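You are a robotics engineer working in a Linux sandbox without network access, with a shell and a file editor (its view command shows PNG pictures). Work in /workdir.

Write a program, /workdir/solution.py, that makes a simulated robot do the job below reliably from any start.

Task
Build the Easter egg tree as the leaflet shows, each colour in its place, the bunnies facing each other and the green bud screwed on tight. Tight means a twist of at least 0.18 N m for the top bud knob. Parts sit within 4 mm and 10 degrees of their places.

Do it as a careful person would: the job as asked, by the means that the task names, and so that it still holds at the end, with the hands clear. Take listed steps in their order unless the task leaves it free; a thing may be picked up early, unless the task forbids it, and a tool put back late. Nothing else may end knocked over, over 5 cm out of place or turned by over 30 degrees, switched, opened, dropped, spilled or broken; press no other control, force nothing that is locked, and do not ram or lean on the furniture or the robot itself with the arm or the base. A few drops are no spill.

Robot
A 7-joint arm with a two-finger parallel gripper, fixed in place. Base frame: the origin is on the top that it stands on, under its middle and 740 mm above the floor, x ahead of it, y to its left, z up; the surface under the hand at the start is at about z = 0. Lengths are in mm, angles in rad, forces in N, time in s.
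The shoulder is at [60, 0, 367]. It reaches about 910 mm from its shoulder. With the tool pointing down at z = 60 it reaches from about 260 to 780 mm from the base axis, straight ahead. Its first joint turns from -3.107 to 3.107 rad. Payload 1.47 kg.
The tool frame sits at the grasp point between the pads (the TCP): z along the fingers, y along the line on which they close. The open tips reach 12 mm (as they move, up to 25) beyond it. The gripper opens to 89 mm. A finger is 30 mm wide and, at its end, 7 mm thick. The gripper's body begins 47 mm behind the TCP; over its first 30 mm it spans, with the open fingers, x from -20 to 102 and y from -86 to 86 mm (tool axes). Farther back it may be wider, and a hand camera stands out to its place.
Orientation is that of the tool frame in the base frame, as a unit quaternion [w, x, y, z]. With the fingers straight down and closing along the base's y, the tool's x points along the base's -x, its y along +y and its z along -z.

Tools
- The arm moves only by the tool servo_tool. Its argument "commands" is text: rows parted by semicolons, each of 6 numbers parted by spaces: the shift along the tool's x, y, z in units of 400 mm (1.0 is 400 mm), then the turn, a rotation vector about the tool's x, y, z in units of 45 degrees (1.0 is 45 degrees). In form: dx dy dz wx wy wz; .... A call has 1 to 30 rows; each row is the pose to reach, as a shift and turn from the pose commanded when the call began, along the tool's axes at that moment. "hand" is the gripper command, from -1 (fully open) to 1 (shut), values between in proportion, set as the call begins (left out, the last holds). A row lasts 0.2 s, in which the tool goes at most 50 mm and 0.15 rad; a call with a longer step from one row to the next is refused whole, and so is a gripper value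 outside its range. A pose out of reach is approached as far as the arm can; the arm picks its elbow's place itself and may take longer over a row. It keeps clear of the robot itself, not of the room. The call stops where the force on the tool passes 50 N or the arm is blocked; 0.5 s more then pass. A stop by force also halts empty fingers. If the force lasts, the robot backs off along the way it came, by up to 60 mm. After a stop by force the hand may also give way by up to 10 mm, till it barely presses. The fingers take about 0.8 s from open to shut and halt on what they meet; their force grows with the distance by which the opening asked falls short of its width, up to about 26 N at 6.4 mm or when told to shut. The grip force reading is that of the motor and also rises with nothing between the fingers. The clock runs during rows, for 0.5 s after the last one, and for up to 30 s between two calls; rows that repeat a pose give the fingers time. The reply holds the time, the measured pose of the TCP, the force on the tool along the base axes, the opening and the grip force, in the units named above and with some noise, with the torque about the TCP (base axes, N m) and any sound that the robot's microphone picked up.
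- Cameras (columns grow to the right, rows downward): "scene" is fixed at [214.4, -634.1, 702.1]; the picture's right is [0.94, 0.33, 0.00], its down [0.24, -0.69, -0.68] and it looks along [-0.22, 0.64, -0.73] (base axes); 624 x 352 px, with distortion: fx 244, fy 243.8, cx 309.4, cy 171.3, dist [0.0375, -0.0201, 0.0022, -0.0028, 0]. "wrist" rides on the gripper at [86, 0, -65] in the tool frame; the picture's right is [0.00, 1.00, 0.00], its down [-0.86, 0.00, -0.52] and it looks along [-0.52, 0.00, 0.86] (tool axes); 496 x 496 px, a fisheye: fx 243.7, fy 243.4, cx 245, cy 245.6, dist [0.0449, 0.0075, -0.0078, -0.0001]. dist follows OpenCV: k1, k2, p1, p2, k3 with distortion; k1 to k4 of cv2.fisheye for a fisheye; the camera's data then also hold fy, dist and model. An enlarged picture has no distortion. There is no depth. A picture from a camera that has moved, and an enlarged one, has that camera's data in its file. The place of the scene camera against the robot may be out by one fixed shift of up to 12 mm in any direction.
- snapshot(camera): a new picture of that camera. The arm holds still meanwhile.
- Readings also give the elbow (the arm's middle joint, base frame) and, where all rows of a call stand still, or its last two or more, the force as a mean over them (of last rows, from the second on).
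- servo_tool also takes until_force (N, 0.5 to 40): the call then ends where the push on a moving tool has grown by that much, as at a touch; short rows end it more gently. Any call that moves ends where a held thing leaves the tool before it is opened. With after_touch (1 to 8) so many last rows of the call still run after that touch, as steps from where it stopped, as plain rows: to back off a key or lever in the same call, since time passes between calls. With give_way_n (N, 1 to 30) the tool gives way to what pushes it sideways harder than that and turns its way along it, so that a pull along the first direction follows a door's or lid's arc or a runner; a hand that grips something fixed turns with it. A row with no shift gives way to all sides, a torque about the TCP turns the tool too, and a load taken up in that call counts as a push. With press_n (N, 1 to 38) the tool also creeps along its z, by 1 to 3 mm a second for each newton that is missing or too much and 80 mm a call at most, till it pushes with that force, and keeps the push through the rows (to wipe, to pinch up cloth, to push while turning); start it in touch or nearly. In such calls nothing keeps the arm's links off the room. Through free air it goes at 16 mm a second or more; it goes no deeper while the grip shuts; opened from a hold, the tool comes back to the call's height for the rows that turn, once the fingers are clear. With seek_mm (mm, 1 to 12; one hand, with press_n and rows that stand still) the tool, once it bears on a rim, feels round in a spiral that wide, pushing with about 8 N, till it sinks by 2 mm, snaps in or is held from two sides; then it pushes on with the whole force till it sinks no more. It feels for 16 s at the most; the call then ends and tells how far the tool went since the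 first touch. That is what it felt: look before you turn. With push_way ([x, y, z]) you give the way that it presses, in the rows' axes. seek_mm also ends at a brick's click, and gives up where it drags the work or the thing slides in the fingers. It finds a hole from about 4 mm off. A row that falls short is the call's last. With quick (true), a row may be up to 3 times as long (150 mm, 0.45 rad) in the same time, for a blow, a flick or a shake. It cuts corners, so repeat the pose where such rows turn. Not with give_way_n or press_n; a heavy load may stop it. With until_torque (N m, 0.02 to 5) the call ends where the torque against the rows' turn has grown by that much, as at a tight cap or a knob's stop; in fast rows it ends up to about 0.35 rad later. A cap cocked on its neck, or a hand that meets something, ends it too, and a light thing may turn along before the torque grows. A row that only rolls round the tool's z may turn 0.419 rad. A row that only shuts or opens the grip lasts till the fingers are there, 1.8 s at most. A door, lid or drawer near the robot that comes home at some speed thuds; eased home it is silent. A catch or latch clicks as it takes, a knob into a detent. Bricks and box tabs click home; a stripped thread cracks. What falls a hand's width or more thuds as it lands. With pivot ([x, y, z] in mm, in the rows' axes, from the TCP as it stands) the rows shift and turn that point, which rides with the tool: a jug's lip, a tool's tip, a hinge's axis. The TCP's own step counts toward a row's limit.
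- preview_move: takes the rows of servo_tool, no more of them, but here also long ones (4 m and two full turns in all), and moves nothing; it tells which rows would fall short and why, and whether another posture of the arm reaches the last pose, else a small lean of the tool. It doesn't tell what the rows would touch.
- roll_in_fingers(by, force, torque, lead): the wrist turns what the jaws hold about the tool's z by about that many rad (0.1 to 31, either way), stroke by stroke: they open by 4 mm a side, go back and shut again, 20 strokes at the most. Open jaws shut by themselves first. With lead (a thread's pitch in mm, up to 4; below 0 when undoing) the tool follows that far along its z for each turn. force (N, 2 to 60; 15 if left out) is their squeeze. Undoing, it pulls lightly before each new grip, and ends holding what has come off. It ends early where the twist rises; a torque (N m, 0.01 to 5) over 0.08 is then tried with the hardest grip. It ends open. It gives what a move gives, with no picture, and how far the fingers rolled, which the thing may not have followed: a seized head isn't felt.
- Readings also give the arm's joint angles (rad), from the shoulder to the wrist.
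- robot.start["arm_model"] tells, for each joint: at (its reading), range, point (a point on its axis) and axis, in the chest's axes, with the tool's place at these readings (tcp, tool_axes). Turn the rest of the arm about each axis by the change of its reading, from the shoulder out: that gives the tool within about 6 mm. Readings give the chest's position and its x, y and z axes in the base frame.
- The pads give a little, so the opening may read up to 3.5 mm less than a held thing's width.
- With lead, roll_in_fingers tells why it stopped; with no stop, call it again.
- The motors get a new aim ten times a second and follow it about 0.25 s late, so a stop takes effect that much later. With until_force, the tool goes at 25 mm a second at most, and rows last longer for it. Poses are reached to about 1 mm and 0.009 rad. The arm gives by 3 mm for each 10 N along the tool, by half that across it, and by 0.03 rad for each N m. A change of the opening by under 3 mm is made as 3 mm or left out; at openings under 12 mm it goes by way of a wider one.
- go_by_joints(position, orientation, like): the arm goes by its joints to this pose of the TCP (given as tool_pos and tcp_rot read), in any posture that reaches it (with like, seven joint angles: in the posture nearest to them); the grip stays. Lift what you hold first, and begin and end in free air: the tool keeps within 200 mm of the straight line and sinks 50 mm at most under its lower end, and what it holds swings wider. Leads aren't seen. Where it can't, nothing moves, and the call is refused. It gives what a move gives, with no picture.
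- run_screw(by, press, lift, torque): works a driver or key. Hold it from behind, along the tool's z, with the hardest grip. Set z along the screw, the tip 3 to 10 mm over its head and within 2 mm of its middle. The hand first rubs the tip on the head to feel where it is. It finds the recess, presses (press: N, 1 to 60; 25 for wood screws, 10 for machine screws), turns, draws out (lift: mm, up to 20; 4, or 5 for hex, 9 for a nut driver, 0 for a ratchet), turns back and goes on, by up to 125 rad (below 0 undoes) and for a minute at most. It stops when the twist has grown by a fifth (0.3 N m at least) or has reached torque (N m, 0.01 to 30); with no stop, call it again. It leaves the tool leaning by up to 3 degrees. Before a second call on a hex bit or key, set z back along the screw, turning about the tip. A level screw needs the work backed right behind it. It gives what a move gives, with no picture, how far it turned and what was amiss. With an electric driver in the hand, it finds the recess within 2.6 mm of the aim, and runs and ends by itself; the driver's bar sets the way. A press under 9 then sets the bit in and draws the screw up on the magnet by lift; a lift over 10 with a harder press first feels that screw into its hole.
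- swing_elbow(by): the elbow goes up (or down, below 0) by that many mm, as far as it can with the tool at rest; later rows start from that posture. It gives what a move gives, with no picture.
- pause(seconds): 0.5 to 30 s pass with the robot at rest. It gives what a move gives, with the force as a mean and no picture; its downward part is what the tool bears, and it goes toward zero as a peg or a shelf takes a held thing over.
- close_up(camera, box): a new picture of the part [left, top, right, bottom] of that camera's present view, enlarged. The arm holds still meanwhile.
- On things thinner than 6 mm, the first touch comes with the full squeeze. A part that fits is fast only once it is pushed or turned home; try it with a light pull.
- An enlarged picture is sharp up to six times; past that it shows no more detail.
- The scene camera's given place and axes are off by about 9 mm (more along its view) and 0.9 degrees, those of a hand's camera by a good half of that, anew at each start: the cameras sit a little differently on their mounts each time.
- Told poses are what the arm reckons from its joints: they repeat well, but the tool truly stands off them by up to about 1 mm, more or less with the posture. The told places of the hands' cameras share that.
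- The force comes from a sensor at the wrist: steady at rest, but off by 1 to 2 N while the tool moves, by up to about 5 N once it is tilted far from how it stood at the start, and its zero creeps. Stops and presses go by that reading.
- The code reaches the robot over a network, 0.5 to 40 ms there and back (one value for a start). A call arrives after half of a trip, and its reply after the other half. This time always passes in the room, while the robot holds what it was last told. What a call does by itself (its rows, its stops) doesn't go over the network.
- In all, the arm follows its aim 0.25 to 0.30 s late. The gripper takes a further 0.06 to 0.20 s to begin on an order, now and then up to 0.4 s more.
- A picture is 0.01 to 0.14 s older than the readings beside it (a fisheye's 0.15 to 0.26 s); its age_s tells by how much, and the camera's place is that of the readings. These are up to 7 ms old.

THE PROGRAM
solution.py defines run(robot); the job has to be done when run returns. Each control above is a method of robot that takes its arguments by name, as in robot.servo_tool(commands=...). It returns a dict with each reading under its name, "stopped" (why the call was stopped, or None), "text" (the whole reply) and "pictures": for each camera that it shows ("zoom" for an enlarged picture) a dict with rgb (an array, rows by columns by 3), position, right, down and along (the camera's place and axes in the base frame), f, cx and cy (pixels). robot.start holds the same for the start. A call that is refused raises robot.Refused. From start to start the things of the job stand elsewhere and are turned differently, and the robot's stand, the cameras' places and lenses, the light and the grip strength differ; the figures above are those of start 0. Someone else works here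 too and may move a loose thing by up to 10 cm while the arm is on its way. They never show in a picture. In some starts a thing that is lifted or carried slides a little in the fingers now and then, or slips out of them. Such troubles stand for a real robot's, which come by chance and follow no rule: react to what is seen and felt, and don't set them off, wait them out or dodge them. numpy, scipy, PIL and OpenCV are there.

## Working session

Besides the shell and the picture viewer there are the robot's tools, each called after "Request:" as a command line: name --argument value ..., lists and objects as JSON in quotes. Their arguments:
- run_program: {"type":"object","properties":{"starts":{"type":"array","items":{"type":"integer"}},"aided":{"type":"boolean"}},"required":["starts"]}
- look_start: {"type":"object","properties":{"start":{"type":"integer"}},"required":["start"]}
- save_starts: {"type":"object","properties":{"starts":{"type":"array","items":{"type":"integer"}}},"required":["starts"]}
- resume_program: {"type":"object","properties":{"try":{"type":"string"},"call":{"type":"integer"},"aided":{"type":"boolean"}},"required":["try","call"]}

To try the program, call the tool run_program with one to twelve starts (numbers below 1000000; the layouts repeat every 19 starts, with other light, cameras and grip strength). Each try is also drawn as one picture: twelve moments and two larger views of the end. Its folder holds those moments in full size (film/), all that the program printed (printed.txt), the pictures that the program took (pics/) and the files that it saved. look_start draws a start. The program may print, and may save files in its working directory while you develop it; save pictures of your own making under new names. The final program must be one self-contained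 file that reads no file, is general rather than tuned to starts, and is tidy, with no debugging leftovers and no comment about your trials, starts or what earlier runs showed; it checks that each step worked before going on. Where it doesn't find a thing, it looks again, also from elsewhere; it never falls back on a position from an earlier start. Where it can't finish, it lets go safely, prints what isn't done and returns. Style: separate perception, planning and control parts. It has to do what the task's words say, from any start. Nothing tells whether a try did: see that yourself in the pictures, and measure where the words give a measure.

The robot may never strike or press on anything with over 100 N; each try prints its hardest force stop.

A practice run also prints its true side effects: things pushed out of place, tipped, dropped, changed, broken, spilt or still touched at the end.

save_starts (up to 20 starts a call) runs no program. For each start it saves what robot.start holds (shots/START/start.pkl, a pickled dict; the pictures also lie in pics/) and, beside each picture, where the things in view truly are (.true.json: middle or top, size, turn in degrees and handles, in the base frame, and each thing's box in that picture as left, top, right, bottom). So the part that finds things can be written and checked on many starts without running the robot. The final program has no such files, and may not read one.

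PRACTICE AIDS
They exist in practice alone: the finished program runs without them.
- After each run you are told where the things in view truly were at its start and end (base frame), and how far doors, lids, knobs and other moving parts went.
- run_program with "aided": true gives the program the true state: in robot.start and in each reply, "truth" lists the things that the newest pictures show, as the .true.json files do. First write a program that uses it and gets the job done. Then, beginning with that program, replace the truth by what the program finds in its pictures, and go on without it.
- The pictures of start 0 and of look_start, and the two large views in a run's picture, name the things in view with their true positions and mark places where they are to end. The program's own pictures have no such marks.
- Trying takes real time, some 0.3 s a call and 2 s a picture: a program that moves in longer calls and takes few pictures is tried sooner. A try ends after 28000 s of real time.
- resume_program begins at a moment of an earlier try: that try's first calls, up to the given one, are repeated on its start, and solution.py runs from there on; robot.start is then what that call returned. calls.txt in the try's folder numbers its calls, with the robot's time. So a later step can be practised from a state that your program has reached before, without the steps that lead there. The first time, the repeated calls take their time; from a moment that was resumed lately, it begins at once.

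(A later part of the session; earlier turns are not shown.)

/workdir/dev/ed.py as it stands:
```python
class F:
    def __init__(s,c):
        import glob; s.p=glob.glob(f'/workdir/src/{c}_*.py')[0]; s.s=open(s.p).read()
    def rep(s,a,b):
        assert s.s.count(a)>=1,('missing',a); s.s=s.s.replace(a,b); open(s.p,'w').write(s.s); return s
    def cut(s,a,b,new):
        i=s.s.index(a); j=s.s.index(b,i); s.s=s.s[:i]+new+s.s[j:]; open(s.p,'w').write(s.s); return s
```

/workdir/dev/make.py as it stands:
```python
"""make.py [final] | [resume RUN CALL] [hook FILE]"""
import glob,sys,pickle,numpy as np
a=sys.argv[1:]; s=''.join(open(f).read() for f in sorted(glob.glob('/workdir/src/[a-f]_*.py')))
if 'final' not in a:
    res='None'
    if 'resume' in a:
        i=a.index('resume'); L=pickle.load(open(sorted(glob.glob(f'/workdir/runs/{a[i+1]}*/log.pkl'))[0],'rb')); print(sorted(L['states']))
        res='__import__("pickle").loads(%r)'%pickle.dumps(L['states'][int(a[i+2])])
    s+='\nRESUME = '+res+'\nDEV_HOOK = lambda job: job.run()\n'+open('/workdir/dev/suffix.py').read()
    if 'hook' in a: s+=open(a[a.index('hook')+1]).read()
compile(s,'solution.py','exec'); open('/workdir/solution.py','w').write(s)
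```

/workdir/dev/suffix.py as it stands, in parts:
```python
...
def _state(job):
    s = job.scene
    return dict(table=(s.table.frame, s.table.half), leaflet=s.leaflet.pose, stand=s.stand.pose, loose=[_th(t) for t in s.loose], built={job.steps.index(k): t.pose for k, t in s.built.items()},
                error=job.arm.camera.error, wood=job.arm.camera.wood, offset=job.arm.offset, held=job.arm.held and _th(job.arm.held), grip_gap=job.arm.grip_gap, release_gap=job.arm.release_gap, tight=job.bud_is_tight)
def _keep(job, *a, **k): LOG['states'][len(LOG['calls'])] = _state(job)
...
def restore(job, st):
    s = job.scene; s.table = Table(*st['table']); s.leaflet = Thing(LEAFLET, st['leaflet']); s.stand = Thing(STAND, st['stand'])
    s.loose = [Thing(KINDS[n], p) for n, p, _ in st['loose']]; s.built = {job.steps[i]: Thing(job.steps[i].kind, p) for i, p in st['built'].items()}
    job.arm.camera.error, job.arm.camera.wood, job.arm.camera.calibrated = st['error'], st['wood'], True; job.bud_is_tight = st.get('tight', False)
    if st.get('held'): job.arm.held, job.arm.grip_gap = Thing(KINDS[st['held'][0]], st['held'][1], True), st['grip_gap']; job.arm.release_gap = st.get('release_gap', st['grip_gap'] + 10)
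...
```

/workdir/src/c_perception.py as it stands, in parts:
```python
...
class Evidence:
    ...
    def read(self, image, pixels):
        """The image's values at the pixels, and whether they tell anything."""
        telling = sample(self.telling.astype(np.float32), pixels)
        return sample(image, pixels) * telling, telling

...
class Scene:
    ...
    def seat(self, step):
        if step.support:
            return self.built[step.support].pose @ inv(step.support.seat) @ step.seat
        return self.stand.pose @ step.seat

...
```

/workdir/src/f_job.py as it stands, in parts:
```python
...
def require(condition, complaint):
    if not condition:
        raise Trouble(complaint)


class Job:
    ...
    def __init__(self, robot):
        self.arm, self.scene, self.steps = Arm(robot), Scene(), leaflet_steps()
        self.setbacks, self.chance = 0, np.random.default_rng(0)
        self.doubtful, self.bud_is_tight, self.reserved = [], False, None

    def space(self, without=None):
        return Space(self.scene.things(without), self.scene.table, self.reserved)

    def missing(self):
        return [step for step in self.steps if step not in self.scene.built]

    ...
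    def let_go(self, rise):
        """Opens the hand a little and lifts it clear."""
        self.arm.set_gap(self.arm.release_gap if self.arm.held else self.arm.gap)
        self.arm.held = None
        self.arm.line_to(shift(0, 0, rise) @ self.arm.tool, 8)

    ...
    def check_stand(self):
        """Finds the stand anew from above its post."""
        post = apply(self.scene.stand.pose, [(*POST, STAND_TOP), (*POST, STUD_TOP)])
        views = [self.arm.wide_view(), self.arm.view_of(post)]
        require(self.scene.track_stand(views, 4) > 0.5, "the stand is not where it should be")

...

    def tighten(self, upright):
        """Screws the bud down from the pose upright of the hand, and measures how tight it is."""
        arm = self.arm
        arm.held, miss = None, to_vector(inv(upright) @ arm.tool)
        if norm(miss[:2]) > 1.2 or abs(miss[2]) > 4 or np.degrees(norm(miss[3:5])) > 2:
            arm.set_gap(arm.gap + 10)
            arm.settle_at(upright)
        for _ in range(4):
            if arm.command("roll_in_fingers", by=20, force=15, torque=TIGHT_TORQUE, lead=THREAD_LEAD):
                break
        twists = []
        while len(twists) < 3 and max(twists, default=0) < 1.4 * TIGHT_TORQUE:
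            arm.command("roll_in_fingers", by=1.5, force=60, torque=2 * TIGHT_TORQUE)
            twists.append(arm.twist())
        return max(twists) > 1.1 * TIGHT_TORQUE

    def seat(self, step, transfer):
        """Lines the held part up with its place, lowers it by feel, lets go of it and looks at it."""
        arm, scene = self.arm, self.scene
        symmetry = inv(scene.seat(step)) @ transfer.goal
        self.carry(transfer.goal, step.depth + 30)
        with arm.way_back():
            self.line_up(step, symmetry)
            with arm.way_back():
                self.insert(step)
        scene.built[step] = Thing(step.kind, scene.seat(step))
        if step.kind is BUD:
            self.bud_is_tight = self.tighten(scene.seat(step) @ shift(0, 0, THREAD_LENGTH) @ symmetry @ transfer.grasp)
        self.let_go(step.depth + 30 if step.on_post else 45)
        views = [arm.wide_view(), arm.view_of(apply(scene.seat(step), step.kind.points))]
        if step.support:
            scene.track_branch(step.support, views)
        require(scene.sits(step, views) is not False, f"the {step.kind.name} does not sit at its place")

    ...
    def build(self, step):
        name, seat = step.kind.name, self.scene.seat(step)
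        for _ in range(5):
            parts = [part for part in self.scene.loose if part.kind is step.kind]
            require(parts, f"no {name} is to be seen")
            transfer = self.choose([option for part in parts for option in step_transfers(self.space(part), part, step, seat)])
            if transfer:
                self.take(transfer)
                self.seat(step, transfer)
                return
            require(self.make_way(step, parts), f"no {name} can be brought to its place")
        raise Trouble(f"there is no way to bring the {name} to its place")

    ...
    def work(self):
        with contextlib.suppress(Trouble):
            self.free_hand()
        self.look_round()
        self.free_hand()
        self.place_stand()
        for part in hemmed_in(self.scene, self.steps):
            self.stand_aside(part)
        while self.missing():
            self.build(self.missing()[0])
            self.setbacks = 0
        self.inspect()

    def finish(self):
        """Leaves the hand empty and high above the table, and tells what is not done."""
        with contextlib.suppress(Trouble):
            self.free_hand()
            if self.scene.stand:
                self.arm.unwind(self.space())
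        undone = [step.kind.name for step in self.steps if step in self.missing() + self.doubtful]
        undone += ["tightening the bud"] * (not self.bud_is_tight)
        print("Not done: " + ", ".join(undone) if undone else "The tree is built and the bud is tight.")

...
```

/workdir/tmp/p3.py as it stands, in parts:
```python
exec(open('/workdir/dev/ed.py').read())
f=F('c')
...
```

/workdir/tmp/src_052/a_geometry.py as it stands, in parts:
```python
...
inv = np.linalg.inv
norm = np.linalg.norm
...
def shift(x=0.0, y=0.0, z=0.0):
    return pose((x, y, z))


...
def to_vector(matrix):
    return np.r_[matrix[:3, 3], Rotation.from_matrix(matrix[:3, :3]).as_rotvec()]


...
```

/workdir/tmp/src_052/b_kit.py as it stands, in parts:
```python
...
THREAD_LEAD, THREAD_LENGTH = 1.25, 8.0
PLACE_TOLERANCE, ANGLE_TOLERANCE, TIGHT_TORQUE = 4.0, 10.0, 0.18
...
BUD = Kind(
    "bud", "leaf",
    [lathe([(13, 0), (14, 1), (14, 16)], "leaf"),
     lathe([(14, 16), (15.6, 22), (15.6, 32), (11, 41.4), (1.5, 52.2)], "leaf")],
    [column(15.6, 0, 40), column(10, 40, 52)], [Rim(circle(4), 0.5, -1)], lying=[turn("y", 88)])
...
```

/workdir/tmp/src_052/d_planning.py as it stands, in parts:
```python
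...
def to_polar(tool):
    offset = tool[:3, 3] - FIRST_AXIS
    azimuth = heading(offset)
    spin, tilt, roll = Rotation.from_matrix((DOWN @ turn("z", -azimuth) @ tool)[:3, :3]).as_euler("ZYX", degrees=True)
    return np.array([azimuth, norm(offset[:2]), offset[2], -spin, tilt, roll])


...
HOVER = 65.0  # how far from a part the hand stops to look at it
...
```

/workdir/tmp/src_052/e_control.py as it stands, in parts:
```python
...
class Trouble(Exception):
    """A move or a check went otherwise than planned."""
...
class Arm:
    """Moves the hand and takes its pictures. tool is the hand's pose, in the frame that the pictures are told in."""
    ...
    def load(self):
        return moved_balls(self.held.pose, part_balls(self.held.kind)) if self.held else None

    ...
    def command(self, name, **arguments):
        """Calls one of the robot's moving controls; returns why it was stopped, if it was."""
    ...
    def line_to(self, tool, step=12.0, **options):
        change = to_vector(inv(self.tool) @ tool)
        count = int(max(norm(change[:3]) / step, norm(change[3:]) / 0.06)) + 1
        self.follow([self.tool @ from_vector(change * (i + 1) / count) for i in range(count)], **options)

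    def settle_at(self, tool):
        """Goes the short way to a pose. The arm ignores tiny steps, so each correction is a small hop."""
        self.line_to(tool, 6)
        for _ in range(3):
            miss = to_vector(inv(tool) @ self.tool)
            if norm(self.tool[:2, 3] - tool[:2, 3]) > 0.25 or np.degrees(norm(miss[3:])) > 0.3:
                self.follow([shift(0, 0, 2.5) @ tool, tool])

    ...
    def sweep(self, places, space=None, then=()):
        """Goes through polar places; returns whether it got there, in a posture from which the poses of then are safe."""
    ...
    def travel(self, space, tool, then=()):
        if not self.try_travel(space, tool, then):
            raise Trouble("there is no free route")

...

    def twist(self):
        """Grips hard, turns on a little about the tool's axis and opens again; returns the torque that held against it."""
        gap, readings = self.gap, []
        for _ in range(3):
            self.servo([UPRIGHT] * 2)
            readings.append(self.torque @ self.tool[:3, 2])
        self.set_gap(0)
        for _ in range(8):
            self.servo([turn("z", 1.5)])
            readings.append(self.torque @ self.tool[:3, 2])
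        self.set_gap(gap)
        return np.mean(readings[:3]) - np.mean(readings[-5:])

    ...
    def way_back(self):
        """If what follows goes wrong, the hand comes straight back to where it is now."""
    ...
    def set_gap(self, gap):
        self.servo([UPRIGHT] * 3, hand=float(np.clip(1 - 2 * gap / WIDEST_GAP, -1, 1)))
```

```bash
cd /workdir; python3 - <<'E'
exec(open('/workdir/dev/ed.py').read())
f=F('f')
f.cut('    def tighten(self, upright):','    def seat(self, step, transfer):','''    def tighten(self, step):
        """Screws down the bud, which is between the fingers, and measures how tight it is."""
        arm, upright = self.arm, self.scene.seat(step) @ self.bud_grasp
        arm.held, miss = None, to_vector(inv(upright) @ arm.tool)
        if norm(miss[:2]) > 1.2 or abs(miss[2]) > 4 or np.degrees(norm(miss[3:5])) > 2:
            arm.set_gap(BUD_OPENING)
            arm.settle_at(upright)
        home = shift(0, 0, -THREAD_LENGTH / 2) @ upright
        strokes = (arm.roll(home, by=20, force=15, torque=TIGHT_TORQUE, lead=THREAD_LEAD) for _ in range(5))
        require(any(strokes), "the bud does not come tight")
        twists = []
        while len(twists) < 3 and max(twists, default=0) < 1.4 * TIGHT_TORQUE:
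            arm.roll(home, by=1.5, force=60, torque=2 * TIGHT_TORQUE)
            twists.append(arm.twist())
        self.bud_twist = max(twists)

    def return_to_bud(self, step):
        """Goes on with a bud that is on the post but is not screwed down yet."""
        arm, scene = self.arm, self.scene
        arm.set_gap(BUD_OPENING)
        tool = scene.seat(step) @ self.bud_grasp
        arm.travel(self.space(), shift(0, 0, HOVER) @ tool, then=[tool])
        self.check_stand()
        with arm.way_back():
            arm.line_to(scene.seat(step) @ self.bud_grasp, 5, until_force=4)
        self.tighten(step)
        self.let_go(HOVER)

''')
f.rep('''            self.bud_is_tight = self.tighten(scene.seat(step) @ shift(0, 0, THREAD_LENGTH) @ symmetry @ transfer.grasp)
''','''            self.bud_grasp, self.bud_twist = shift(0, 0, THREAD_LENGTH) @ symmetry @ transfer.grasp, None
            self.tighten(step)
''')
f.rep('''        self.doubtful, self.bud_is_tight, self.reserved = [], False, None
''','''        self.doubtful, self.reserved = [], None
        self.bud_grasp = self.bud_twist = None
''')
f.rep('''        while self.missing():
            self.build(self.missing()[0])
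            self.setbacks = 0
''','''        for step in self.steps:
            if step not in self.scene.built:
                self.build(step)
                self.setbacks = 0
            if step.kind is BUD and self.bud_twist is None:
                self.return_to_bud(step)
''')
f.rep('''(not self.bud_is_tight)''','''((self.bud_twist or 0) < 1.1 * TIGHT_TORQUE)''')
f.rep('''PECKS = ''','''BUD_OPENING = 45.0
PECKS = ''')
F('e').rep('''    def twist(self):''','''    def roll(self, home, **options):
        """Turns what is between the fingers, then winds the open hand back to home; returns whether the twist rose."""
        gap = self.gap
        stopped = self.command("roll_in_fingers", **options)
        self.set_gap(max(self.gap, self.release_gap))
        if not self.sweep([to_polar(home)]):
            raise Trouble("the hand cannot turn back")
        self.settle_at(home)
        return "twist" in (stopped or "")

    def twist(self):''').rep('''        gap = self.gap
        stopped = self.command("roll_in''','''        stopped = self.command("roll_in''')
import re
s=open('/workdir/dev/suffix.py').read()
s=s.replace("tight=job.bud_is_tight","tight=(job.bud_grasp, job.bud_twist)").replace("job.bud_is_tight = st.get('tight', False)","job.bud_grasp, job.bud_twist = st['tight'] if isinstance(st.get('tight'), tuple) else (None, None)")
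open('/workdir/dev/suffix.py','w').write(s)
E
grep -n "release_gap" src/*.py; cat tmp/find_after.txt
```

```text
src/e_control.py:24:        self.held, self.grip_gap, self.release_gap = None, 0.0, 0.0
src/e_control.py:205:        self.set_gap(max(self.gap, self.release_gap))
src/f_job.py:141:        arm.grip_gap, arm.release_gap = arm.gap, arm.gap + hold.overhang + 10
src/f_job.py:158:        self.arm.set_gap(self.arm.release_gap if self.arm.held else self.arm.gap)
src/f_job.py:181:            goals = resting_places(self.space(), held, arm.tool[:3, 3], arm.gap, arm.release_gap)
```

```bash
cd /workdir; python3 - <<'E'
exec(open('/workdir/dev/ed.py').read())
f=F('f')
f.rep('''        strokes = (arm.roll(home, by=20, force=15, torque=TIGHT_TORQUE, lead=THREAD_LEAD) for _ in range(5))
        require(any(strokes), "the bud does not come tight")
''','''        for _ in range(5):
            if arm.roll(home, BUD_OPENING, by=20, force=15, torque=TIGHT_TORQUE, lead=THREAD_LEAD):
                break
''').rep('arm.roll(home, by=1.5','arm.roll(home, BUD_OPENING, by=1.5')
f.rep('''        self.bud_twist = max(twists)
''','''        require(max(twists) > SURE_TORQUE or self.setbacks > 1, "the bud does not come tight")
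        self.bud_twist = max(twists)
''').rep('< 1.1 * TIGHT_TORQUE)','<= SURE_TORQUE)').rep('BUD_OPENING = 45.0\n','BUD_OPENING, SURE_TORQUE = 45.0, 1.1 * TIGHT_TORQUE\n')
F('e').rep('def roll(self, home, **options):','def roll(self, home, opening, **options):').rep('self.set_gap(max(self.gap, self.release_gap))','self.set_gap(opening)')
E
cat > dev/h_bud.py <<'E'

_roll = Arm.roll
def _roll1(self, *a, **k):
    r = _roll(self, *a, **k)
    Arm.roll = _roll
    raise Trouble("test: break off")
Arm.roll = _roll1
E
sleep 100; cat tmp/find_after.txt; python3 dev/make.py hook dev/h_bud.py
```

```text
052_start1 19 18s medium branch 174,-132 y0 s0.76; white bunny 11,63 y0 s0.71; brown bunny -55,-3 y0 s0.71
052_start15 19 15s white bunny 0,0 y0 s0.75
052_start18 19 16s long branch 1,-1 y0 s0.77; white bunny 1,-0 y0 s0.77; brown bunny 46,25 y0 s0.72
052_start6 19 14s white bunny -2,1 y1 s0.77; brown bunny -76,-40 y0 s0.79; pink egg -2,2 y0 s0.92; pink egg -1,2 y0 s0.99; blue egg -1,2 y0 s1.00; yellow egg -1,2 y0 s0.98; purple egg -1,2 y0 s0.98
052_start7 19 19s medium branch 0,1 y-0 s0.79; short branch 0,0 y-0 s0.72; white bunny -0,0 y-0 s0.79; brown bunny 16,78 y0 s0.79; tulip 61,22 y0 s0.73
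052_start16 19 14s white bunny -1,-1 y1 s0.70; short sleeve 0,0 y0 s0.80
050_start9 19 15s medium branch 1,1 y-0 s0.69; short branch -0,-1 y0 s0.75; white bunny -1,-1 y0 s0.73; brown bunny -56,9 y0 s0.63
050_start12 19 14s short branch -0,0 y1 s0.78
```

Request:
run_program --starts '[16,0,3,2,4]'

```text
start 16: the program ran to its end; ended at 1678 s after 1086 calls; force stops 0; side effects: none; picture: runs/053_start16/film.png
truly, at the start (base frame, mm): tree stand middle [250.0, -102.0, 97.0], turned -108.0 degrees; short trunk sleeve middle [207.0, 408.0, 11.0], turned 122.0 degrees; long branch middle [406.0, -62.0, 12.0], turned 77.0 degrees; painted egg middle [621.0, -260.0, 21.0], turned 63.0 degrees; painted egg middle [167.0, -412.0, 21.0], turned 80.0 degrees; painted egg middle [116.0, -150.0, 21.0], turned -82.0 degrees; painted egg middle [99.0, -492.0, 21.0], turned 8.0 degrees; long trunk sleeve middle [401.0, 144.0, 25.0], turned 173.0 degrees; medium branch middle [68.0, 279.0, 12.0], turned -89.0 degrees; painted egg middle [297.0, -570.0, 21.0], turned -113.0 degrees; painted egg middle [471.0, -228.0, 21.0], turned 172.0 degrees; long trunk sleeve middle [156.0, 182.0, 25.0], turned 107.0 degrees; short branch middle [238.0, 110.0, 12.0], turned -165.0 degrees; painted egg middle [355.0, -414.0, 21.0], turned 165.0 degrees; painted egg middle [174.0, -307.0, 21.0], turned 65.0 degrees; wooden bunny middle [309.0, -348.0, 38.0], turned -106.0 degrees
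truly, at the end (base frame, mm): tree stand middle [250.0, -102.0, 97.0], turned -108.0 degrees; long branch middle [270.0, -108.0, 56.0], turned -108.0 degrees; painted egg middle [251.0, -165.0, 78.0], turned 105.0 degrees; painted egg middle [288.0, -51.0, 78.0], turned -133.0 degrees; painted egg middle [303.0, -6.0, 78.0], turned 65.0 degrees; painted egg middle [237.0, -211.0, 78.0], turned -14.0 degrees; long trunk sleeve middle [269.0, -108.0, 82.0], turned -39.0 degrees; medium branch middle [269.0, -108.0, 118.0], turned 162.0 degrees; painted egg middle [336.0, -130.0, 140.0], turned -87.0 degrees; painted egg middle [204.0, -86.0, 140.0], turned -162.0 degrees; long trunk sleeve middle [269.0, -108.0, 144.0], turned 179.0 degrees; short branch middle [270.0, -108.0, 180.0], turned 71.0 degrees; painted egg middle [288.0, -55.0, 201.0], turned -63.0 degrees; painted egg middle [252.0, -161.0, 201.0], turned 31.0 degrees; wooden bunny middle [246.0, -6.0, 53.0], turned -107.0 degrees; potted wooden tulip middle [205.0, -132.0, 46.0], turned 14.0 degrees
Setback: test: break off.
[1085] EXC Traceback (most recent call last):
  File "solution.py", line 2520, in run
    job = Job(Recorder(robot)); DEV_HOOK(job)
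                                ~~~~~~~~^^^^^
  File "solution.py", line 2427, in <lambda>
    DEV_HOOK = lambda job: job.run()
                           ~~~~~~~^^
  File "solution.py", line 2420, in run
    self.finish()
    ~~~~~~~~~~~^^
  File "solution.py", line 2407, in finish
    undone += ["tightening the bud"] * ((self.bud_twist or 0) <= SURE_TORQUE)
              ~~~~~~~~~~~~~~~~~~~~~~~^~~~~~~~~~~~~~~~~~~~~~~~~~~~~~~~~~~~~~~~
TypeError: can't multiply sequence by non-int of type 'numpy.bool'

1085 calls 298 pics 903s (robot 690s)

start 0: the program ran to its end; ended at 1507 s after 1002 calls; force stops 0; side effects: none; picture: runs/053_start0/film.png
truly, at the start (base frame, mm): tree stand middle [327.0, 129.0, 97.0], turned -94.0 degrees; short trunk sleeve middle [343.0, 615.0, 11.0], turned 166.0 degrees; long branch middle [332.0, 307.0, 12.0], turned 5.0 degrees; painted egg middle [445.0, -327.0, 21.0], turned 27.0 degrees; painted egg middle [506.0, -86.0, 21.0], turned -3.0 degrees; painted egg middle [329.0, -144.0, 21.0], turned -179.0 degrees; painted egg middle [279.0, -253.0, 21.0], turned 52.0 degrees; long trunk sleeve middle [286.0, 494.0, 25.0], turned -123.0 degrees; medium branch middle [355.0, 400.0, 12.0], turned -178.0 degrees; painted egg middle [197.0, -247.0, 21.0], turned -25.0 degrees; painted egg middle [413.0, -214.0, 21.0], turned 49.0 degrees; long trunk sleeve middle [378.0, 484.0, 25.0], turned 126.0 degrees; short branch middle [110.0, 460.0, 12.0], turned 112.0 degrees; painted egg middle [432.0, -38.0, 21.0], turned 165.0 degrees; painted egg middle [62.0, -292.0, 21.0], turned 115.0 degrees; wooden bunny middle [221.0, -134.0, 38.0], turned -65.0 degrees
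truly, at the end (base frame, mm): tree stand middle [327.0, 129.0, 97.0], turned -94.0 degrees; short trunk sleeve middle [346.0, 128.0, 34.0], turned -63.0 degrees; long branch middle [347.0, 128.0, 56.0], turned 86.0 degrees; painted egg middle [351.0, 187.0, 78.0], turned 158.0 degrees; painted egg middle [342.0, 68.0, 78.0], turned -98.0 degrees; painted egg middle [339.0, 20.0, 78.0], turned 145.0 degrees; painted egg middle [355.0, 235.0, 78.0], turned -164.0 degrees; long trunk sleeve middle [347.0, 128.0, 82.0], turned -172.0 degrees; medium branch middle [346.0, 128.0, 118.0], turned 175.0 degrees; painted egg middle [416.0, 122.0, 140.0], turned 31.0 degrees; painted egg middle [277.0, 133.0, 140.0], turned -17.0 degrees; long trunk sleeve middle [346.0, 128.0, 144.0], turned 76.0 degrees; short branch middle [347.0, 128.0, 180.0], turned 85.0 degrees; painted egg middle [353.0, 183.0, 201.0], turned -111.0 degrees; painted egg middle [342.0, 72.0, 201.0], turned 95.0 degrees; wooden bunny middle [300.0, 222.0, 53.0], turned -94.0 degrees
Setback: test: break off.
[1001] EXC Traceback (most recent call last):
  File "solution.py", line 2520, in run
    job = Job(Recorder(robot)); DEV_HOOK(job)
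                                ~~~~~~~~^^^^^
  File "solution.py", line 2427, in <lambda>
    DEV_HOOK = lambda job: job.run()
                           ~~~~~~~^^
  File "solution.py", line 2420, in run
    self.finish()
    ~~~~~~~~~~~^^
  File "solution.py", line 2407, in finish
    undone += ["tightening the bud"] * ((self.bud_twist or 0) <= SURE_TORQUE)
              ~~~~~~~~~~~~~~~~~~~~~~~^~~~~~~~~~~~~~~~~~~~~~~~~~~~~~~~~~~~~~~~
TypeError: can't multiply sequence by non-int of type 'numpy.bool'

1001 calls 290 pics 840s (robot 627s)

start 3: the program ran to its end; ended at 1606 s after 1042 calls; force stops 0; side effects: none; picture: runs/053_start3/film.png
truly, at the start (base frame, mm): tree stand middle [249.0, 32.0, 97.0], turned -78.0 degrees; short trunk sleeve middle [321.0, 229.0, 11.0], turned 100.0 degrees; long branch middle [432.0, 109.0, 12.0], turned 83.0 degrees; painted egg middle [401.0, -152.0, 21.0], turned -104.0 degrees; painted egg middle [332.0, -451.0, 21.0], turned 93.0 degrees; painted egg middle [299.0, -166.0, 21.0], turned 178.0 degrees; painted egg middle [288.0, -376.0, 21.0], turned -58.0 degrees; long trunk sleeve middle [289.0, 353.0, 25.0], turned -103.0 degrees; medium branch middle [110.0, 385.0, 12.0], turned -17.0 degrees; painted egg middle [221.0, -376.0, 21.0], turned -24.0 degrees; painted egg middle [156.0, -260.0, 21.0], turned -32.0 degrees; long trunk sleeve middle [121.0, 290.0, 25.0], turned -20.0 degrees; short branch middle [291.0, 291.0, 12.0], turned 3.0 degrees; painted egg middle [239.0, -465.0, 21.0], turned 150.0 degrees; painted egg middle [457.0, -140.0, 21.0], turned -77.0 degrees; wooden bunny middle [399.0, -79.0, 38.0], turned -107.0 degrees
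truly, at the end (base frame, mm): tree stand middle [294.0, 33.0, 97.0], turned -78.0 degrees; long branch middle [314.0, 37.0, 56.0], turned 102.0 degrees; painted egg middle [301.0, 96.0, 78.0], turned 14.0 degrees; painted egg middle [326.0, -21.0, 78.0], turned 44.0 degrees; painted egg middle [337.0, -68.0, 78.0], turned 145.0 degrees; painted egg middle [291.0, 143.0, 78.0], turned 104.0 degrees; long trunk sleeve middle [314.0, 37.0, 82.0], turned 43.0 degrees; medium branch middle [314.0, 37.0, 118.0], turned -168.0 degrees; painted egg middle [246.0, 22.0, 140.0], turned 48.0 degrees; painted egg middle [382.0, 52.0, 140.0], turned 65.0 degrees; long trunk sleeve middle [314.0, 37.0, 144.0], turned -45.0 degrees; short branch middle [314.0, 37.0, 180.0], turned -78.0 degrees; painted egg middle [326.0, -17.0, 201.0], turned 117.0 degrees; painted egg middle [303.0, 91.0, 201.0], turned 70.0 degrees; wooden bunny middle [242.0, 114.0, 53.0], turned -78.0 degrees; potted wooden tulip middle [252.0, 68.0, 46.0], turned -163.0 degrees
Setback: test: break off.
[1042] EXC Traceback (most recent call last):
  File "solution.py", line 2520, in run
    job = Job(Recorder(robot)); DEV_HOOK(job)
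                                ~~~~~~~~^^^^^
  File "solution.py", line 2427, in <lambda>
    DEV_HOOK = lambda job: job.run()
                           ~~~~~~~^^
  File "solution.py", line 2420, in run
    self.finish()
    ~~~~~~~~~~~^^
  File "solution.py", line 2407, in finish
    undone += ["tightening the bud"] * ((self.bud_twist or 0) <= SURE_TORQUE)
              ~~~~~~~~~~~~~~~~~~~~~~~^~~~~~~~~~~~~~~~~~~~~~~~~~~~~~~~~~~~~~~~
TypeError: can't multiply sequence by non-int of type 'numpy.bool'

1042 calls 300 pics 854s (robot 639s)

start 2: the program ran to its end; ended at 1545 s after 1006 calls; force stops 0; side effects: none; picture: runs/053_start2/film.png
truly, at the start (base frame, mm): tree stand middle [295.0, 84.0, 97.0], turned -6.0 degrees; short trunk sleeve middle [784.0, 246.0, 11.0], turned 110.0 degrees; long branch middle [537.0, 170.0, 12.0], turned -53.0 degrees; painted egg middle [143.0, -193.0, 21.0], turned -3.0 degrees; painted egg middle [202.0, -436.0, 21.0], turned -21.0 degrees; painted egg middle [380.0, -291.0, 21.0], turned -135.0 degrees; painted egg middle [68.0, -327.0, 21.0], turned -80.0 degrees; long trunk sleeve middle [726.0, 170.0, 25.0], turned 8.0 degrees; medium branch middle [494.0, 474.0, 12.0], turned -145.0 degrees; painted egg middle [72.0, -159.0, 21.0], turned -158.0 degrees; painted egg middle [183.0, -152.0, 21.0], turned 140.0 degrees; long trunk sleeve middle [357.0, 268.0, 25.0], turned 6.0 degrees; short branch middle [545.0, 315.0, 12.0], turned -57.0 degrees; painted egg middle [177.0, -366.0, 21.0], turned 111.0 degrees; painted egg middle [537.0, -204.0, 21.0], turned -96.0 degrees; wooden bunny middle [336.0, -141.0, 38.0], turned -121.0 degrees
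truly, at the end (base frame, mm): tree stand middle [295.0, 84.0, 97.0], turned -6.0 degrees; short trunk sleeve middle [298.0, 104.0, 34.0], turned 76.0 degrees; long branch middle [297.0, 104.0, 56.0], turned -6.0 degrees; painted egg middle [357.0, 99.0, 78.0], turned 99.0 degrees; painted egg middle [238.0, 110.0, 78.0], turned 64.0 degrees; painted egg middle [190.0, 115.0, 78.0], turned -6.0 degrees; painted egg middle [405.0, 94.0, 78.0], turned 9.0 degrees; long trunk sleeve middle [298.0, 104.0, 82.0], turned -12.0 degrees; medium branch middle [297.0, 104.0, 118.0], turned -96.0 degrees; painted egg middle [304.0, 173.0, 140.0], turned 14.0 degrees; painted egg middle [290.0, 35.0, 140.0], turned 90.0 degrees; long trunk sleeve middle [298.0, 104.0, 144.0], turned -76.0 degrees; short branch middle [297.0, 104.0, 180.0], turned 173.0 degrees; painted egg middle [242.0, 111.0, 201.0], turned -60.0 degrees; painted egg middle [352.0, 98.0, 201.0], turned 4.0 degrees; wooden bunny middle [202.0, 59.0, 53.0], turned -5.0 degrees
Setback: test: break off.
[1006] EXC Traceback (most recent call last):
  File "solution.py", line 2520, in run
    job = Job(Recorder(robot)); DEV_HOOK(job)
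                                ~~~~~~~~^^^^^
  File "solution.py", line 2427, in <lambda>
    DEV_HOOK = lambda job: job.run()
                           ~~~~~~~^^
  File "solution.py", line 2420, in run
    self.finish()
    ~~~~~~~~~~~^^
  File "solution.py", line 2407, in finish
    undone += ["tightening the bud"] * ((self.bud_twist or 0) <= SURE_TORQUE)
              ~~~~~~~~~~~~~~~~~~~~~~~^~~~~~~~~~~~~~~~~~~~~~~~~~~~~~~~~~~~~~~~
TypeError: can't multiply sequence by non-int of type 'numpy.bool'

1006 calls 277 pics 848s (robot 649s)

start 4: the program ran to its end; ended at 1662 s after 1131 calls; force stops 0; side effects: none; picture: runs/053_start4/film.png
truly, at the start (base frame, mm): tree stand middle [214.0, -162.0, 97.0], turned -135.0 degrees; short trunk sleeve middle [601.0, 132.0, 11.0], turned -36.0 degrees; long branch middle [390.0, -33.0, 12.0], turned 125.0 degrees; painted egg middle [11.0, -438.0, 21.0], turned 70.0 degrees; painted egg middle [332.0, -464.0, 21.0], turned -55.0 degrees; painted egg middle [358.0, -222.0, 21.0], turned 33.0 degrees; painted egg middle [207.0, -408.0, 21.0], turned -72.0 degrees; long trunk sleeve middle [554.0, -63.0, 25.0], turned 156.0 degrees; medium branch middle [446.0, 47.0, 12.0], turned -42.0 degrees; painted egg middle [-116.0, -329.0, 21.0], turned 11.0 degrees; painted egg middle [60.0, -151.0, 21.0], turned -13.0 degrees; long trunk sleeve middle [428.0, -193.0, 25.0], turned -56.0 degrees; short branch middle [497.0, 156.0, 12.0], turned 19.0 degrees; painted egg middle [262.0, -362.0, 21.0], turned 129.0 degrees; painted egg middle [145.0, -523.0, 21.0], turned 0.0 degrees; wooden bunny middle [122.0, -323.0, 38.0], turned -151.0 degrees
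truly, at the end (base frame, mm): tree stand middle [214.0, -162.0, 97.0], turned -135.0 degrees; short trunk sleeve middle [228.0, -177.0, 34.0], turned -140.0 degrees; long branch middle [229.0, -176.0, 56.0], turned 45.0 degrees; painted egg middle [271.0, -134.0, 78.0], turned 175.0 degrees; painted egg middle [186.0, -219.0, 78.0], turned -84.0 degrees; painted egg middle [152.0, -252.0, 78.0], turned -101.0 degrees; painted egg middle [305.0, -100.0, 78.0], turned 16.0 degrees; long trunk sleeve middle [228.0, -177.0, 82.0], turned -40.0 degrees; medium branch middle [228.0, -176.0, 118.0], turned -45.0 degrees; painted egg middle [179.0, -127.0, 140.0], turned 72.0 degrees; painted egg middle [278.0, -226.0, 140.0], turned 60.0 degrees; long trunk sleeve middle [228.0, -176.0, 144.0], turned -154.0 degrees; short branch middle [228.0, -177.0, 180.0], turned -136.0 degrees; painted egg middle [268.0, -138.0, 201.0], turned -112.0 degrees; painted egg middle [188.0, -216.0, 201.0], turned -61.0 degrees; wooden bunny middle [254.0, -74.0, 53.0], turned -135.0 degrees
Setback: a move fell short.
Setback: the pink egg is not where it was.
Setback: test: break off.
[1131] EXC Traceback (most recent call last):
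  File "solution.py", line 2520, in run
    job = Job(Recorder(robot)); DEV_HOOK(job)
                                ~~~~~~~~^^^^^
  File "solution.py", line 2427, in <lambda>
    DEV_HOOK = lambda job: job.run()
                           ~~~~~~~^^
  File "solution.py", line 2420, in run
    self.finish()
    ~~~~~~~~~~~^^
  File "solution.py", line 2407, in finish
    undone += ["tightening the bud"] * ((self.bud_twist or 0) <= SURE_TORQUE)
              ~~~~~~~~~~~~~~~~~~~~~~~^~~~~~~~~~~~~~~~~~~~~~~~~~~~~~~~~~~~~~~~
TypeError: can't multiply sequence by non-int of type 'numpy.bool'

1131 calls 351 pics 961s (robot 691s)
```

```bash
cd /workdir; python3 - <<'E'
exec(open('/workdir/dev/ed.py').read())
F('f').rep('''        undone += ["tightening the bud"] * ((self.bud_twist or 0) <= SURE_TORQUE)
''','''        if self.bud_twist is None or self.bud_twist <= SURE_TORQUE:
            undone.append("tightening the bud")
''')
E
grep -n "\] \* \|\* bool\|\* (" src/[def]*.py | cut -c1-170; for s in 16 0 3 2 4; do echo == $s; grep "twist\|roll_in" runs/053_start$s/notes.txt | cut -c1-120; done; cat dev/n; dev/n 053_start4 | head -50
```

```text
src/d_planning.py:56:    across = wrist[:, :, 1] - along[:, None] * line
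src/d_planning.py:60:        out = (swivel[:, None] * unit(across)
src/d_planning.py:61:               + side * np.sqrt((1 - swivel**2).clip(0))[:, None] * np.cross(line, unit(across)))
src/d_planning.py:96:    return pose(wrist + turns[5] @ WRIST_TO_TOOL, turns[6] * [-1, -1, 1])
src/d_planning.py:258:                bend = joints[5] * np.cos(joints[4])
src/d_planning.py:486:            found.append((effort + 20 * (not standing), tool @ held.pose))
src/d_planning.py:531:            way = unit(UP - tool[:3, 2] * (4 if overhung else 0.5))
src/d_planning.py:544:    return np.mean(([option[0] for option in cheapest(options, 3)] + [30] * 3)[:3])
src/d_planning.py:633:            strain += typical_cost(ways) + 100 * (not ways)
src/e_control.py:38:        polar, winding = to_polar(self.tool), np.degrees(self.joints[6] + self.joints[4] * np.cos(self.joints[5]))
src/e_control.py:97:            stopped = self.servo([inv(self.tool) @ tool for tool in part + part[-1:] * 2], **options)
src/e_control.py:106:        self.follow([self.tool @ from_vector(change * (i + 1) / count) for i in range(count)], **options)
src/e_control.py:215:            self.servo([UPRIGHT] * 2)
src/e_control.py:237:        self.servo([UPRIGHT] * 3, hand=float(np.clip(1 - 2 * gap / WIDEST_GAP, -1, 1)))
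src/f_job.py:45:        stops = [(-105, -90)] * (spin > 0) + [(azimuth, spin) for azimuth in np.linspace(-116, 100, 10)]
src/f_job.py:66:                tips = [(x, side * (arm.gap / 2 + 7), 8) for x in (-15, 15) for side in (-1, 1)]
src/f_job.py:97:            at_large = [part.kind for part in scene.loose + [held] * bool(held)].count(step.kind)
src/f_job.py:171:            require(arm.feel(-UP, [2.0] * 7 + [1.0] * 20, 2.5), "the table was not felt")
src/f_job.py:293:        home = min(seat[2, 3], (self.scene.stand.pose @ step.seat)[2, 3]) + THREAD_LENGTH * (step.kind is BUD)
src/f_job.py:316:                arm.follow([lifted, pose(up * (lifted[2, 3] - aligned[2, 3]) + [*peck, 0]) @ aligned])
== 16
[835] roll_in_fingers None [ 269.4 -107.9  219.3] 16.755 .
[904] roll_in_fingers None [ 269.  -107.6  218.5] 12.549 .
[913] roll_in_fingers the twist at the wrist rose to the torque asked for [ 269.7 -107.4  216.1] 8.343 .
[920] roll_in_fingers None [ 269.8 -107.9  216.2] 1.501 .
[939] twist 0.191 grip 25.2
[940] roll_in_fingers None [ 268.9 -107.6  216.4] 1.501 .
[959] twist 0.212 grip 25.4
[960] roll_in_fingers None [ 269.4 -108.   216.7] 1.501 .
[976] twist 0.218 grip 25.2
    undone += ["tightening the bud"] * ((self.bud_twist or 0) <= SURE_TORQUE)
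== 0
[761] roll_in_fingers None [346.8 127.6 215.5] 20.001 .
[831] roll_in_fingers the twist at the wrist rose to the torque asked for [346.3 127.4 218.5] 17.855 .
[838] roll_in_fingers None [347.7 127.1 216.9] 1.501 .
[857] twist 0.220 grip 26.4
[858] roll_in_fingers None [347.5 127.3 217.2] 1.501 .
[877] twist 0.205 grip 26.3
[878] roll_in_fingers None [347.8 127.1 216.8] 1.501 .
[896] twist 0.214 grip 26.0
    undone += ["tightening the bud"] * ((self.bud_twist or 0) <= SURE_TORQUE)
== 3
[829] roll_in_fingers None [314.6  37.2 218.3] 14.312 .
[899] roll_in_fingers None [313.9  37.5 215.9] 17.471 .
[906] roll_in_fingers the twist at the wrist rose to the torque asked for [313.7  37.3 214.1] 5.794 .
[912] roll_in_fingers the twist at the wrist rose to the torque asked for [314.1  37.8 215.3] 0.157 .
[931] twist 0.274 grip 28.1
    undone += ["tightening the bud"] * ((self.bud_twist or 0) <= SURE_TORQUE)
== 2
[770] roll_in_fingers None [297.5 104.6 217.1] 18.5 .
[829] roll_in_fingers None [297.5 104.4 217.4] 18.518 .
[837] roll_in_fingers the twist at the wrist rose to the torque asked for [297.6 104.6 216.6] 0.524 .
[844] roll_in_fingers None [297.6 105.  217. ] 1.501 .
[863] twist 0.209 grip 28.5
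[864] roll_in_fingers None [297.5 104.1 216.3] 1.501 .
[880] twist 0.241 grip 28.1
[881] roll_in_fingers None [297.6 104.4 215.9] 1.501 .
[897] twist 0.285 grip 28.4
    undone += ["tightening the bud"] * ((self.bud_twist or 0) <= SURE_TORQUE)
== 4
[928] roll_in_fingers None [ 227.7 -176.7  221. ] 13.509 .
[996] roll_in_fingers None [ 228.5 -177.   220.2] 14.661 .
[1003] roll_in_fingers the twist at the wrist rose to the torque asked for [ 228.5 -176.7  215. ] 9.285 .
[1010] roll_in_fingers the twist at the wrist rose to the torque asked for [ 227.6 -176.6  217.3] 0.017 .
[1027] twist 0.378 grip 27.9
    undone += ["tightening the bud"] * ((self.bud_twist or 0) <= SURE_TORQUE)
#!/bin/bash
# short notes of runs: only flagged lines
for f in /workdir/runs/$1*/notes.txt; do echo "== $f" | sed 's#/workdir/runs/##;s#/notes.txt##'; grep -v ' $\|plan none\|heard: thud\| confirm ' $f | cut -c1-170; done
== 053_start4
[101] LOOKED mount [ 2.  -4.  10.6 -0.8  0.5 -0.6] found 19 of 19 ['bud']
[127] PUT DOWN yellow egg
[225] SLID white bunny 1.4 mm 1.3 deg s0.87
[236] feel 7 True [249.3 -78.4  63.8] [-0.8  0.4  1.3] !
[238] TROUBLE in build a move fell short
[299] LOOKED mount [ 2.  -4.  10.6 -0.8  0.5 -0.6] found 16 of 16 ['bud']
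[341] plan short sleeve  c13.1 hold (0, 0, 15) [ 15 553  27 -75  63] [ -44  249   49 -121   63] !
[464]  #226 locate pink egg [-0.  0.  0. -0.  0. -0.] s0.00 !
[464] TROUBLE in take the pink egg is not where it was
[518] LOOKED mount [ 2.  -4.  10.6 -0.8  0.5 -0.6] found 12 of 12 ['bud']
[804] SLID long sleeve 1.0 mm 3.3 deg s0.88
[821] feel 7 True [ 231.4 -180.   189.9] [ 1.  -0.8 -1.9] !
[823] feel 9 True [ 231.6 -180.4  160.6] [0.5 0.3 0.4] !
[894] PUT DOWN bud
[928] roll_in_fingers None [ 227.7 -176.7  221. ] 13.509 .
[932] TROUBLE in build test: break off
[986] LOOKED mount [ 2.  -4.  10.6 -0.8  0.5 -0.6] found 2 of 2 []
[996] roll_in_fingers None [ 228.5 -177.   220.2] 14.661 .
[1003] roll_in_fingers the twist at the wrist rose to the torque asked for [ 228.5 -176.7  215. ] 9.285 .
[1010] roll_in_fingers the twist at the wrist rose to the torque asked for [ 227.6 -176.6  217.3] 0.017 .
[1027] twist 0.378 grip 27.9
[1096] branch short branch [-1.2 -0.2  0.8  0.3  2.  -1.2] s0.56 !
[1131] EXC Traceback (most recent call last):
  File "solution.py", line 2520, in run
    job = Job(Recorder(robot)); DEV_HOOK(job)
                                ~~~~~~~~^^^^^
  File "solution.py", line 2427, in <lambda>
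    DEV_HOOK = lambda job: job.run()
                           ~~~~~~~^^
  File "solution.py", line 2420, in run
    self.finish()
    ~~~~~~~~~~~^^
  File "solution.py", line 2407, in finish
    undone += ["tightening the bud"] * ((self.bud_twist or 0) <= SURE_TORQUE)
              ~~~~~~~~~~~~~~~~~~~~~~~^~~~~~~~~~~~~~~~~~~~~~~~~~~~~~~~~~~~~~~~
TypeError: can't multiply sequence by non-int of type 'numpy.bool'
```

```bash
cd /workdir; cat dev/h_four.py; cat > dev/t_tw.py <<'E'
import pickle,sys,numpy as np
for r in sys.argv[1:]:
    L=pickle.load(open(f'/workdir/runs/{r}/log.pkl','rb')); print(r); C=L['calls']
    for l in L['notes']:
        if '] twist' in l:
            i=int(l[1:l.index(']')]); print('  ',' '.join('%.2f'%c[2]['ft_torque'][2] for c in C[i-13:i]),'gap',C[i-3][2]['finger_gap'],'z',C[i-3][2]['tool_pos'][2],'F',C[i-3][2]['contact_force'],C[i-3][2]['grip_force'])
    del L,C
E
python3 dev/t_tw.py 053_start16 053_start0 053_start3 053_start2 053_start4 052_start1 052_start18 052_start6 052_start7 050_start17 050_start9
```

```text
def DEV_HOOK(job):
    FIRST = [3, 0, 1]
    job.steps[:] = [job.steps[i] for i in FIRST] + [s for i, s in enumerate(job.steps) if i not in FIRST]
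    build = job.build; job.SETBACKS_IN_ALL = 3
    def limited(step):
        if step not in job.steps[:len(FIRST)]: raise SystemError('test over')
        build(step)
    job.build = limited
    job.run()
053_start16
   0.03 0.02 0.02 0.02 0.31 0.28 0.24 0.23 0.20 0.13 0.23 0.28 0.03 gap 30.4 z 216.2 F [0.0, -0.2, 0.0] 24.7
   0.03 0.02 0.03 0.12 0.32 0.29 0.31 0.25 0.26 0.20 0.22 0.26 0.03 gap 30.4 z 216.5 F [0.6, -0.2, -0.4] 25.0
   0.02 0.02 0.02 -0.01 0.38 0.32 0.29 0.27 0.25 0.24 0.20 0.23 0.02 gap 30.4 z 215.6 F [-0.6, 0.2, 1.3] 25.2
053_start0
   0.01 0.01 0.01 -0.01 0.32 0.25 0.27 0.26 0.21 0.21 0.23 0.24 0.01 gap 30.4 z 217.4 F [-0.3, 0.3, 0.9] 26.4
   0.01 0.01 0.01 0.01 0.30 0.31 0.28 0.22 0.21 0.21 0.23 0.20 0.01 gap 30.4 z 217.1 F [-0.4, -0.2, 0.9] 26.3
   0.02 0.02 0.02 0.06 0.32 0.35 0.29 0.30 0.29 0.21 0.18 0.19 0.02 gap 30.8 z 216.8 F [-0.5, 0.2, 1.0] 25.6
053_start3
   0.01 0.01 0.01 0.03 0.38 0.36 0.30 0.33 0.29 0.26 0.28 0.26 0.01 gap 30.9 z 215.5 F [0.3, -0.1, 0.1] 27.7
053_start2
   -0.02 -0.03 -0.03 0.00 0.30 0.30 0.24 0.20 0.26 0.12 0.18 0.15 -0.02 gap 30.8 z 216.8 F [0.5, 2.1, 0.0] 27.7
   -0.02 -0.02 -0.03 -0.05 0.23 0.27 0.34 0.26 0.21 0.22 0.20 0.20 -0.03 gap 30.8 z 216.3 F [0.3, -1.0, 0.5] 27.5
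   -0.03 -0.03 -0.03 0.01 0.21 0.23 0.28 0.33 0.27 0.26 0.25 0.16 -0.03 gap 30.8 z 217.1 F [0.2, -1.2, 0.3] 27.9
053_start4
   0.02 0.02 0.02 0.06 0.34 0.42 0.42 0.40 0.49 0.40 0.37 0.33 0.03 gap 30.7 z 217.5 F [0.6, 0.4, -0.6] 27.9
052_start1
   -0.02 -0.02 -0.02 0.02 0.35 0.35 0.38 0.32 0.40 0.42 0.33 0.32 -0.02 gap 30.8 z 216.3 F [2.2, -1.8, 0.3] 28.0
052_start18
   0.00 -0.01 -0.01 0.09 0.33 0.33 0.33 0.26 0.28 0.24 0.20 0.19 -0.01 gap 30.4 z 213.4 F [-1.0, -0.7, 0.1] 28.0
   0.00 0.00 0.00 -0.03 0.25 0.33 0.39 0.33 0.25 0.25 0.24 0.26 0.00 gap 30.9 z 213.3 F [-0.7, -0.5, 0.2] 28.4
052_start6
   -0.01 -0.01 -0.01 -0.12 0.17 0.14 0.22 0.18 0.27 0.29 0.30 0.29 -0.01 gap 30.4 z 212.8 F [1.5, 0.1, 0.2] 24.2
052_start7
   0.01 0.01 0.01 -0.05 0.36 0.30 0.28 0.26 0.26 0.20 0.19 0.24 0.02 gap 30.3 z 213.5 F [-1.2, 2.8, 0.9] 28.0
   0.01 0.01 0.01 0.01 0.39 0.36 0.31 0.31 0.27 0.24 0.24 0.19 0.01 gap 30.3 z 213.3 F [-1.6, 1.1, 0.5] 27.7
   0.02 0.01 0.01 -0.07 0.30 0.34 0.36 0.41 0.35 0.32 0.33 0.31 0.01 gap 30.7 z 213.2 F [-0.9, 1.1, 1.2] 28.1
050_start17
   0.00 0.00 0.00 0.08 0.23 0.25 0.27 0.27 0.28 0.24 0.20 0.23 0.00 gap 30.8 z 213.7 F [1.3, 1.1, 0.0] 24.4
   0.01 0.01 0.01 0.02 0.18 0.13 0.17 0.18 0.23 0.22 0.22 0.24 0.00 gap 30.5 z 213.7 F [0.6, 0.9, 0.7] 23.7
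   0.01 0.01 0.01 0.03 0.18 0.14 0.17 0.21 0.25 0.28 0.29 0.32 0.01 gap 30.5 z 213.1 F [0.7, 1.0, 0.1] 23.3
050_start9
   0.01 0.01 0.01 0.02 0.22 0.22 0.22 0.26 0.33 0.36 0.36 0.28 0.00 gap 30.4 z 213.0 F [-0.5, -0.1, 0.4] 27.9
```

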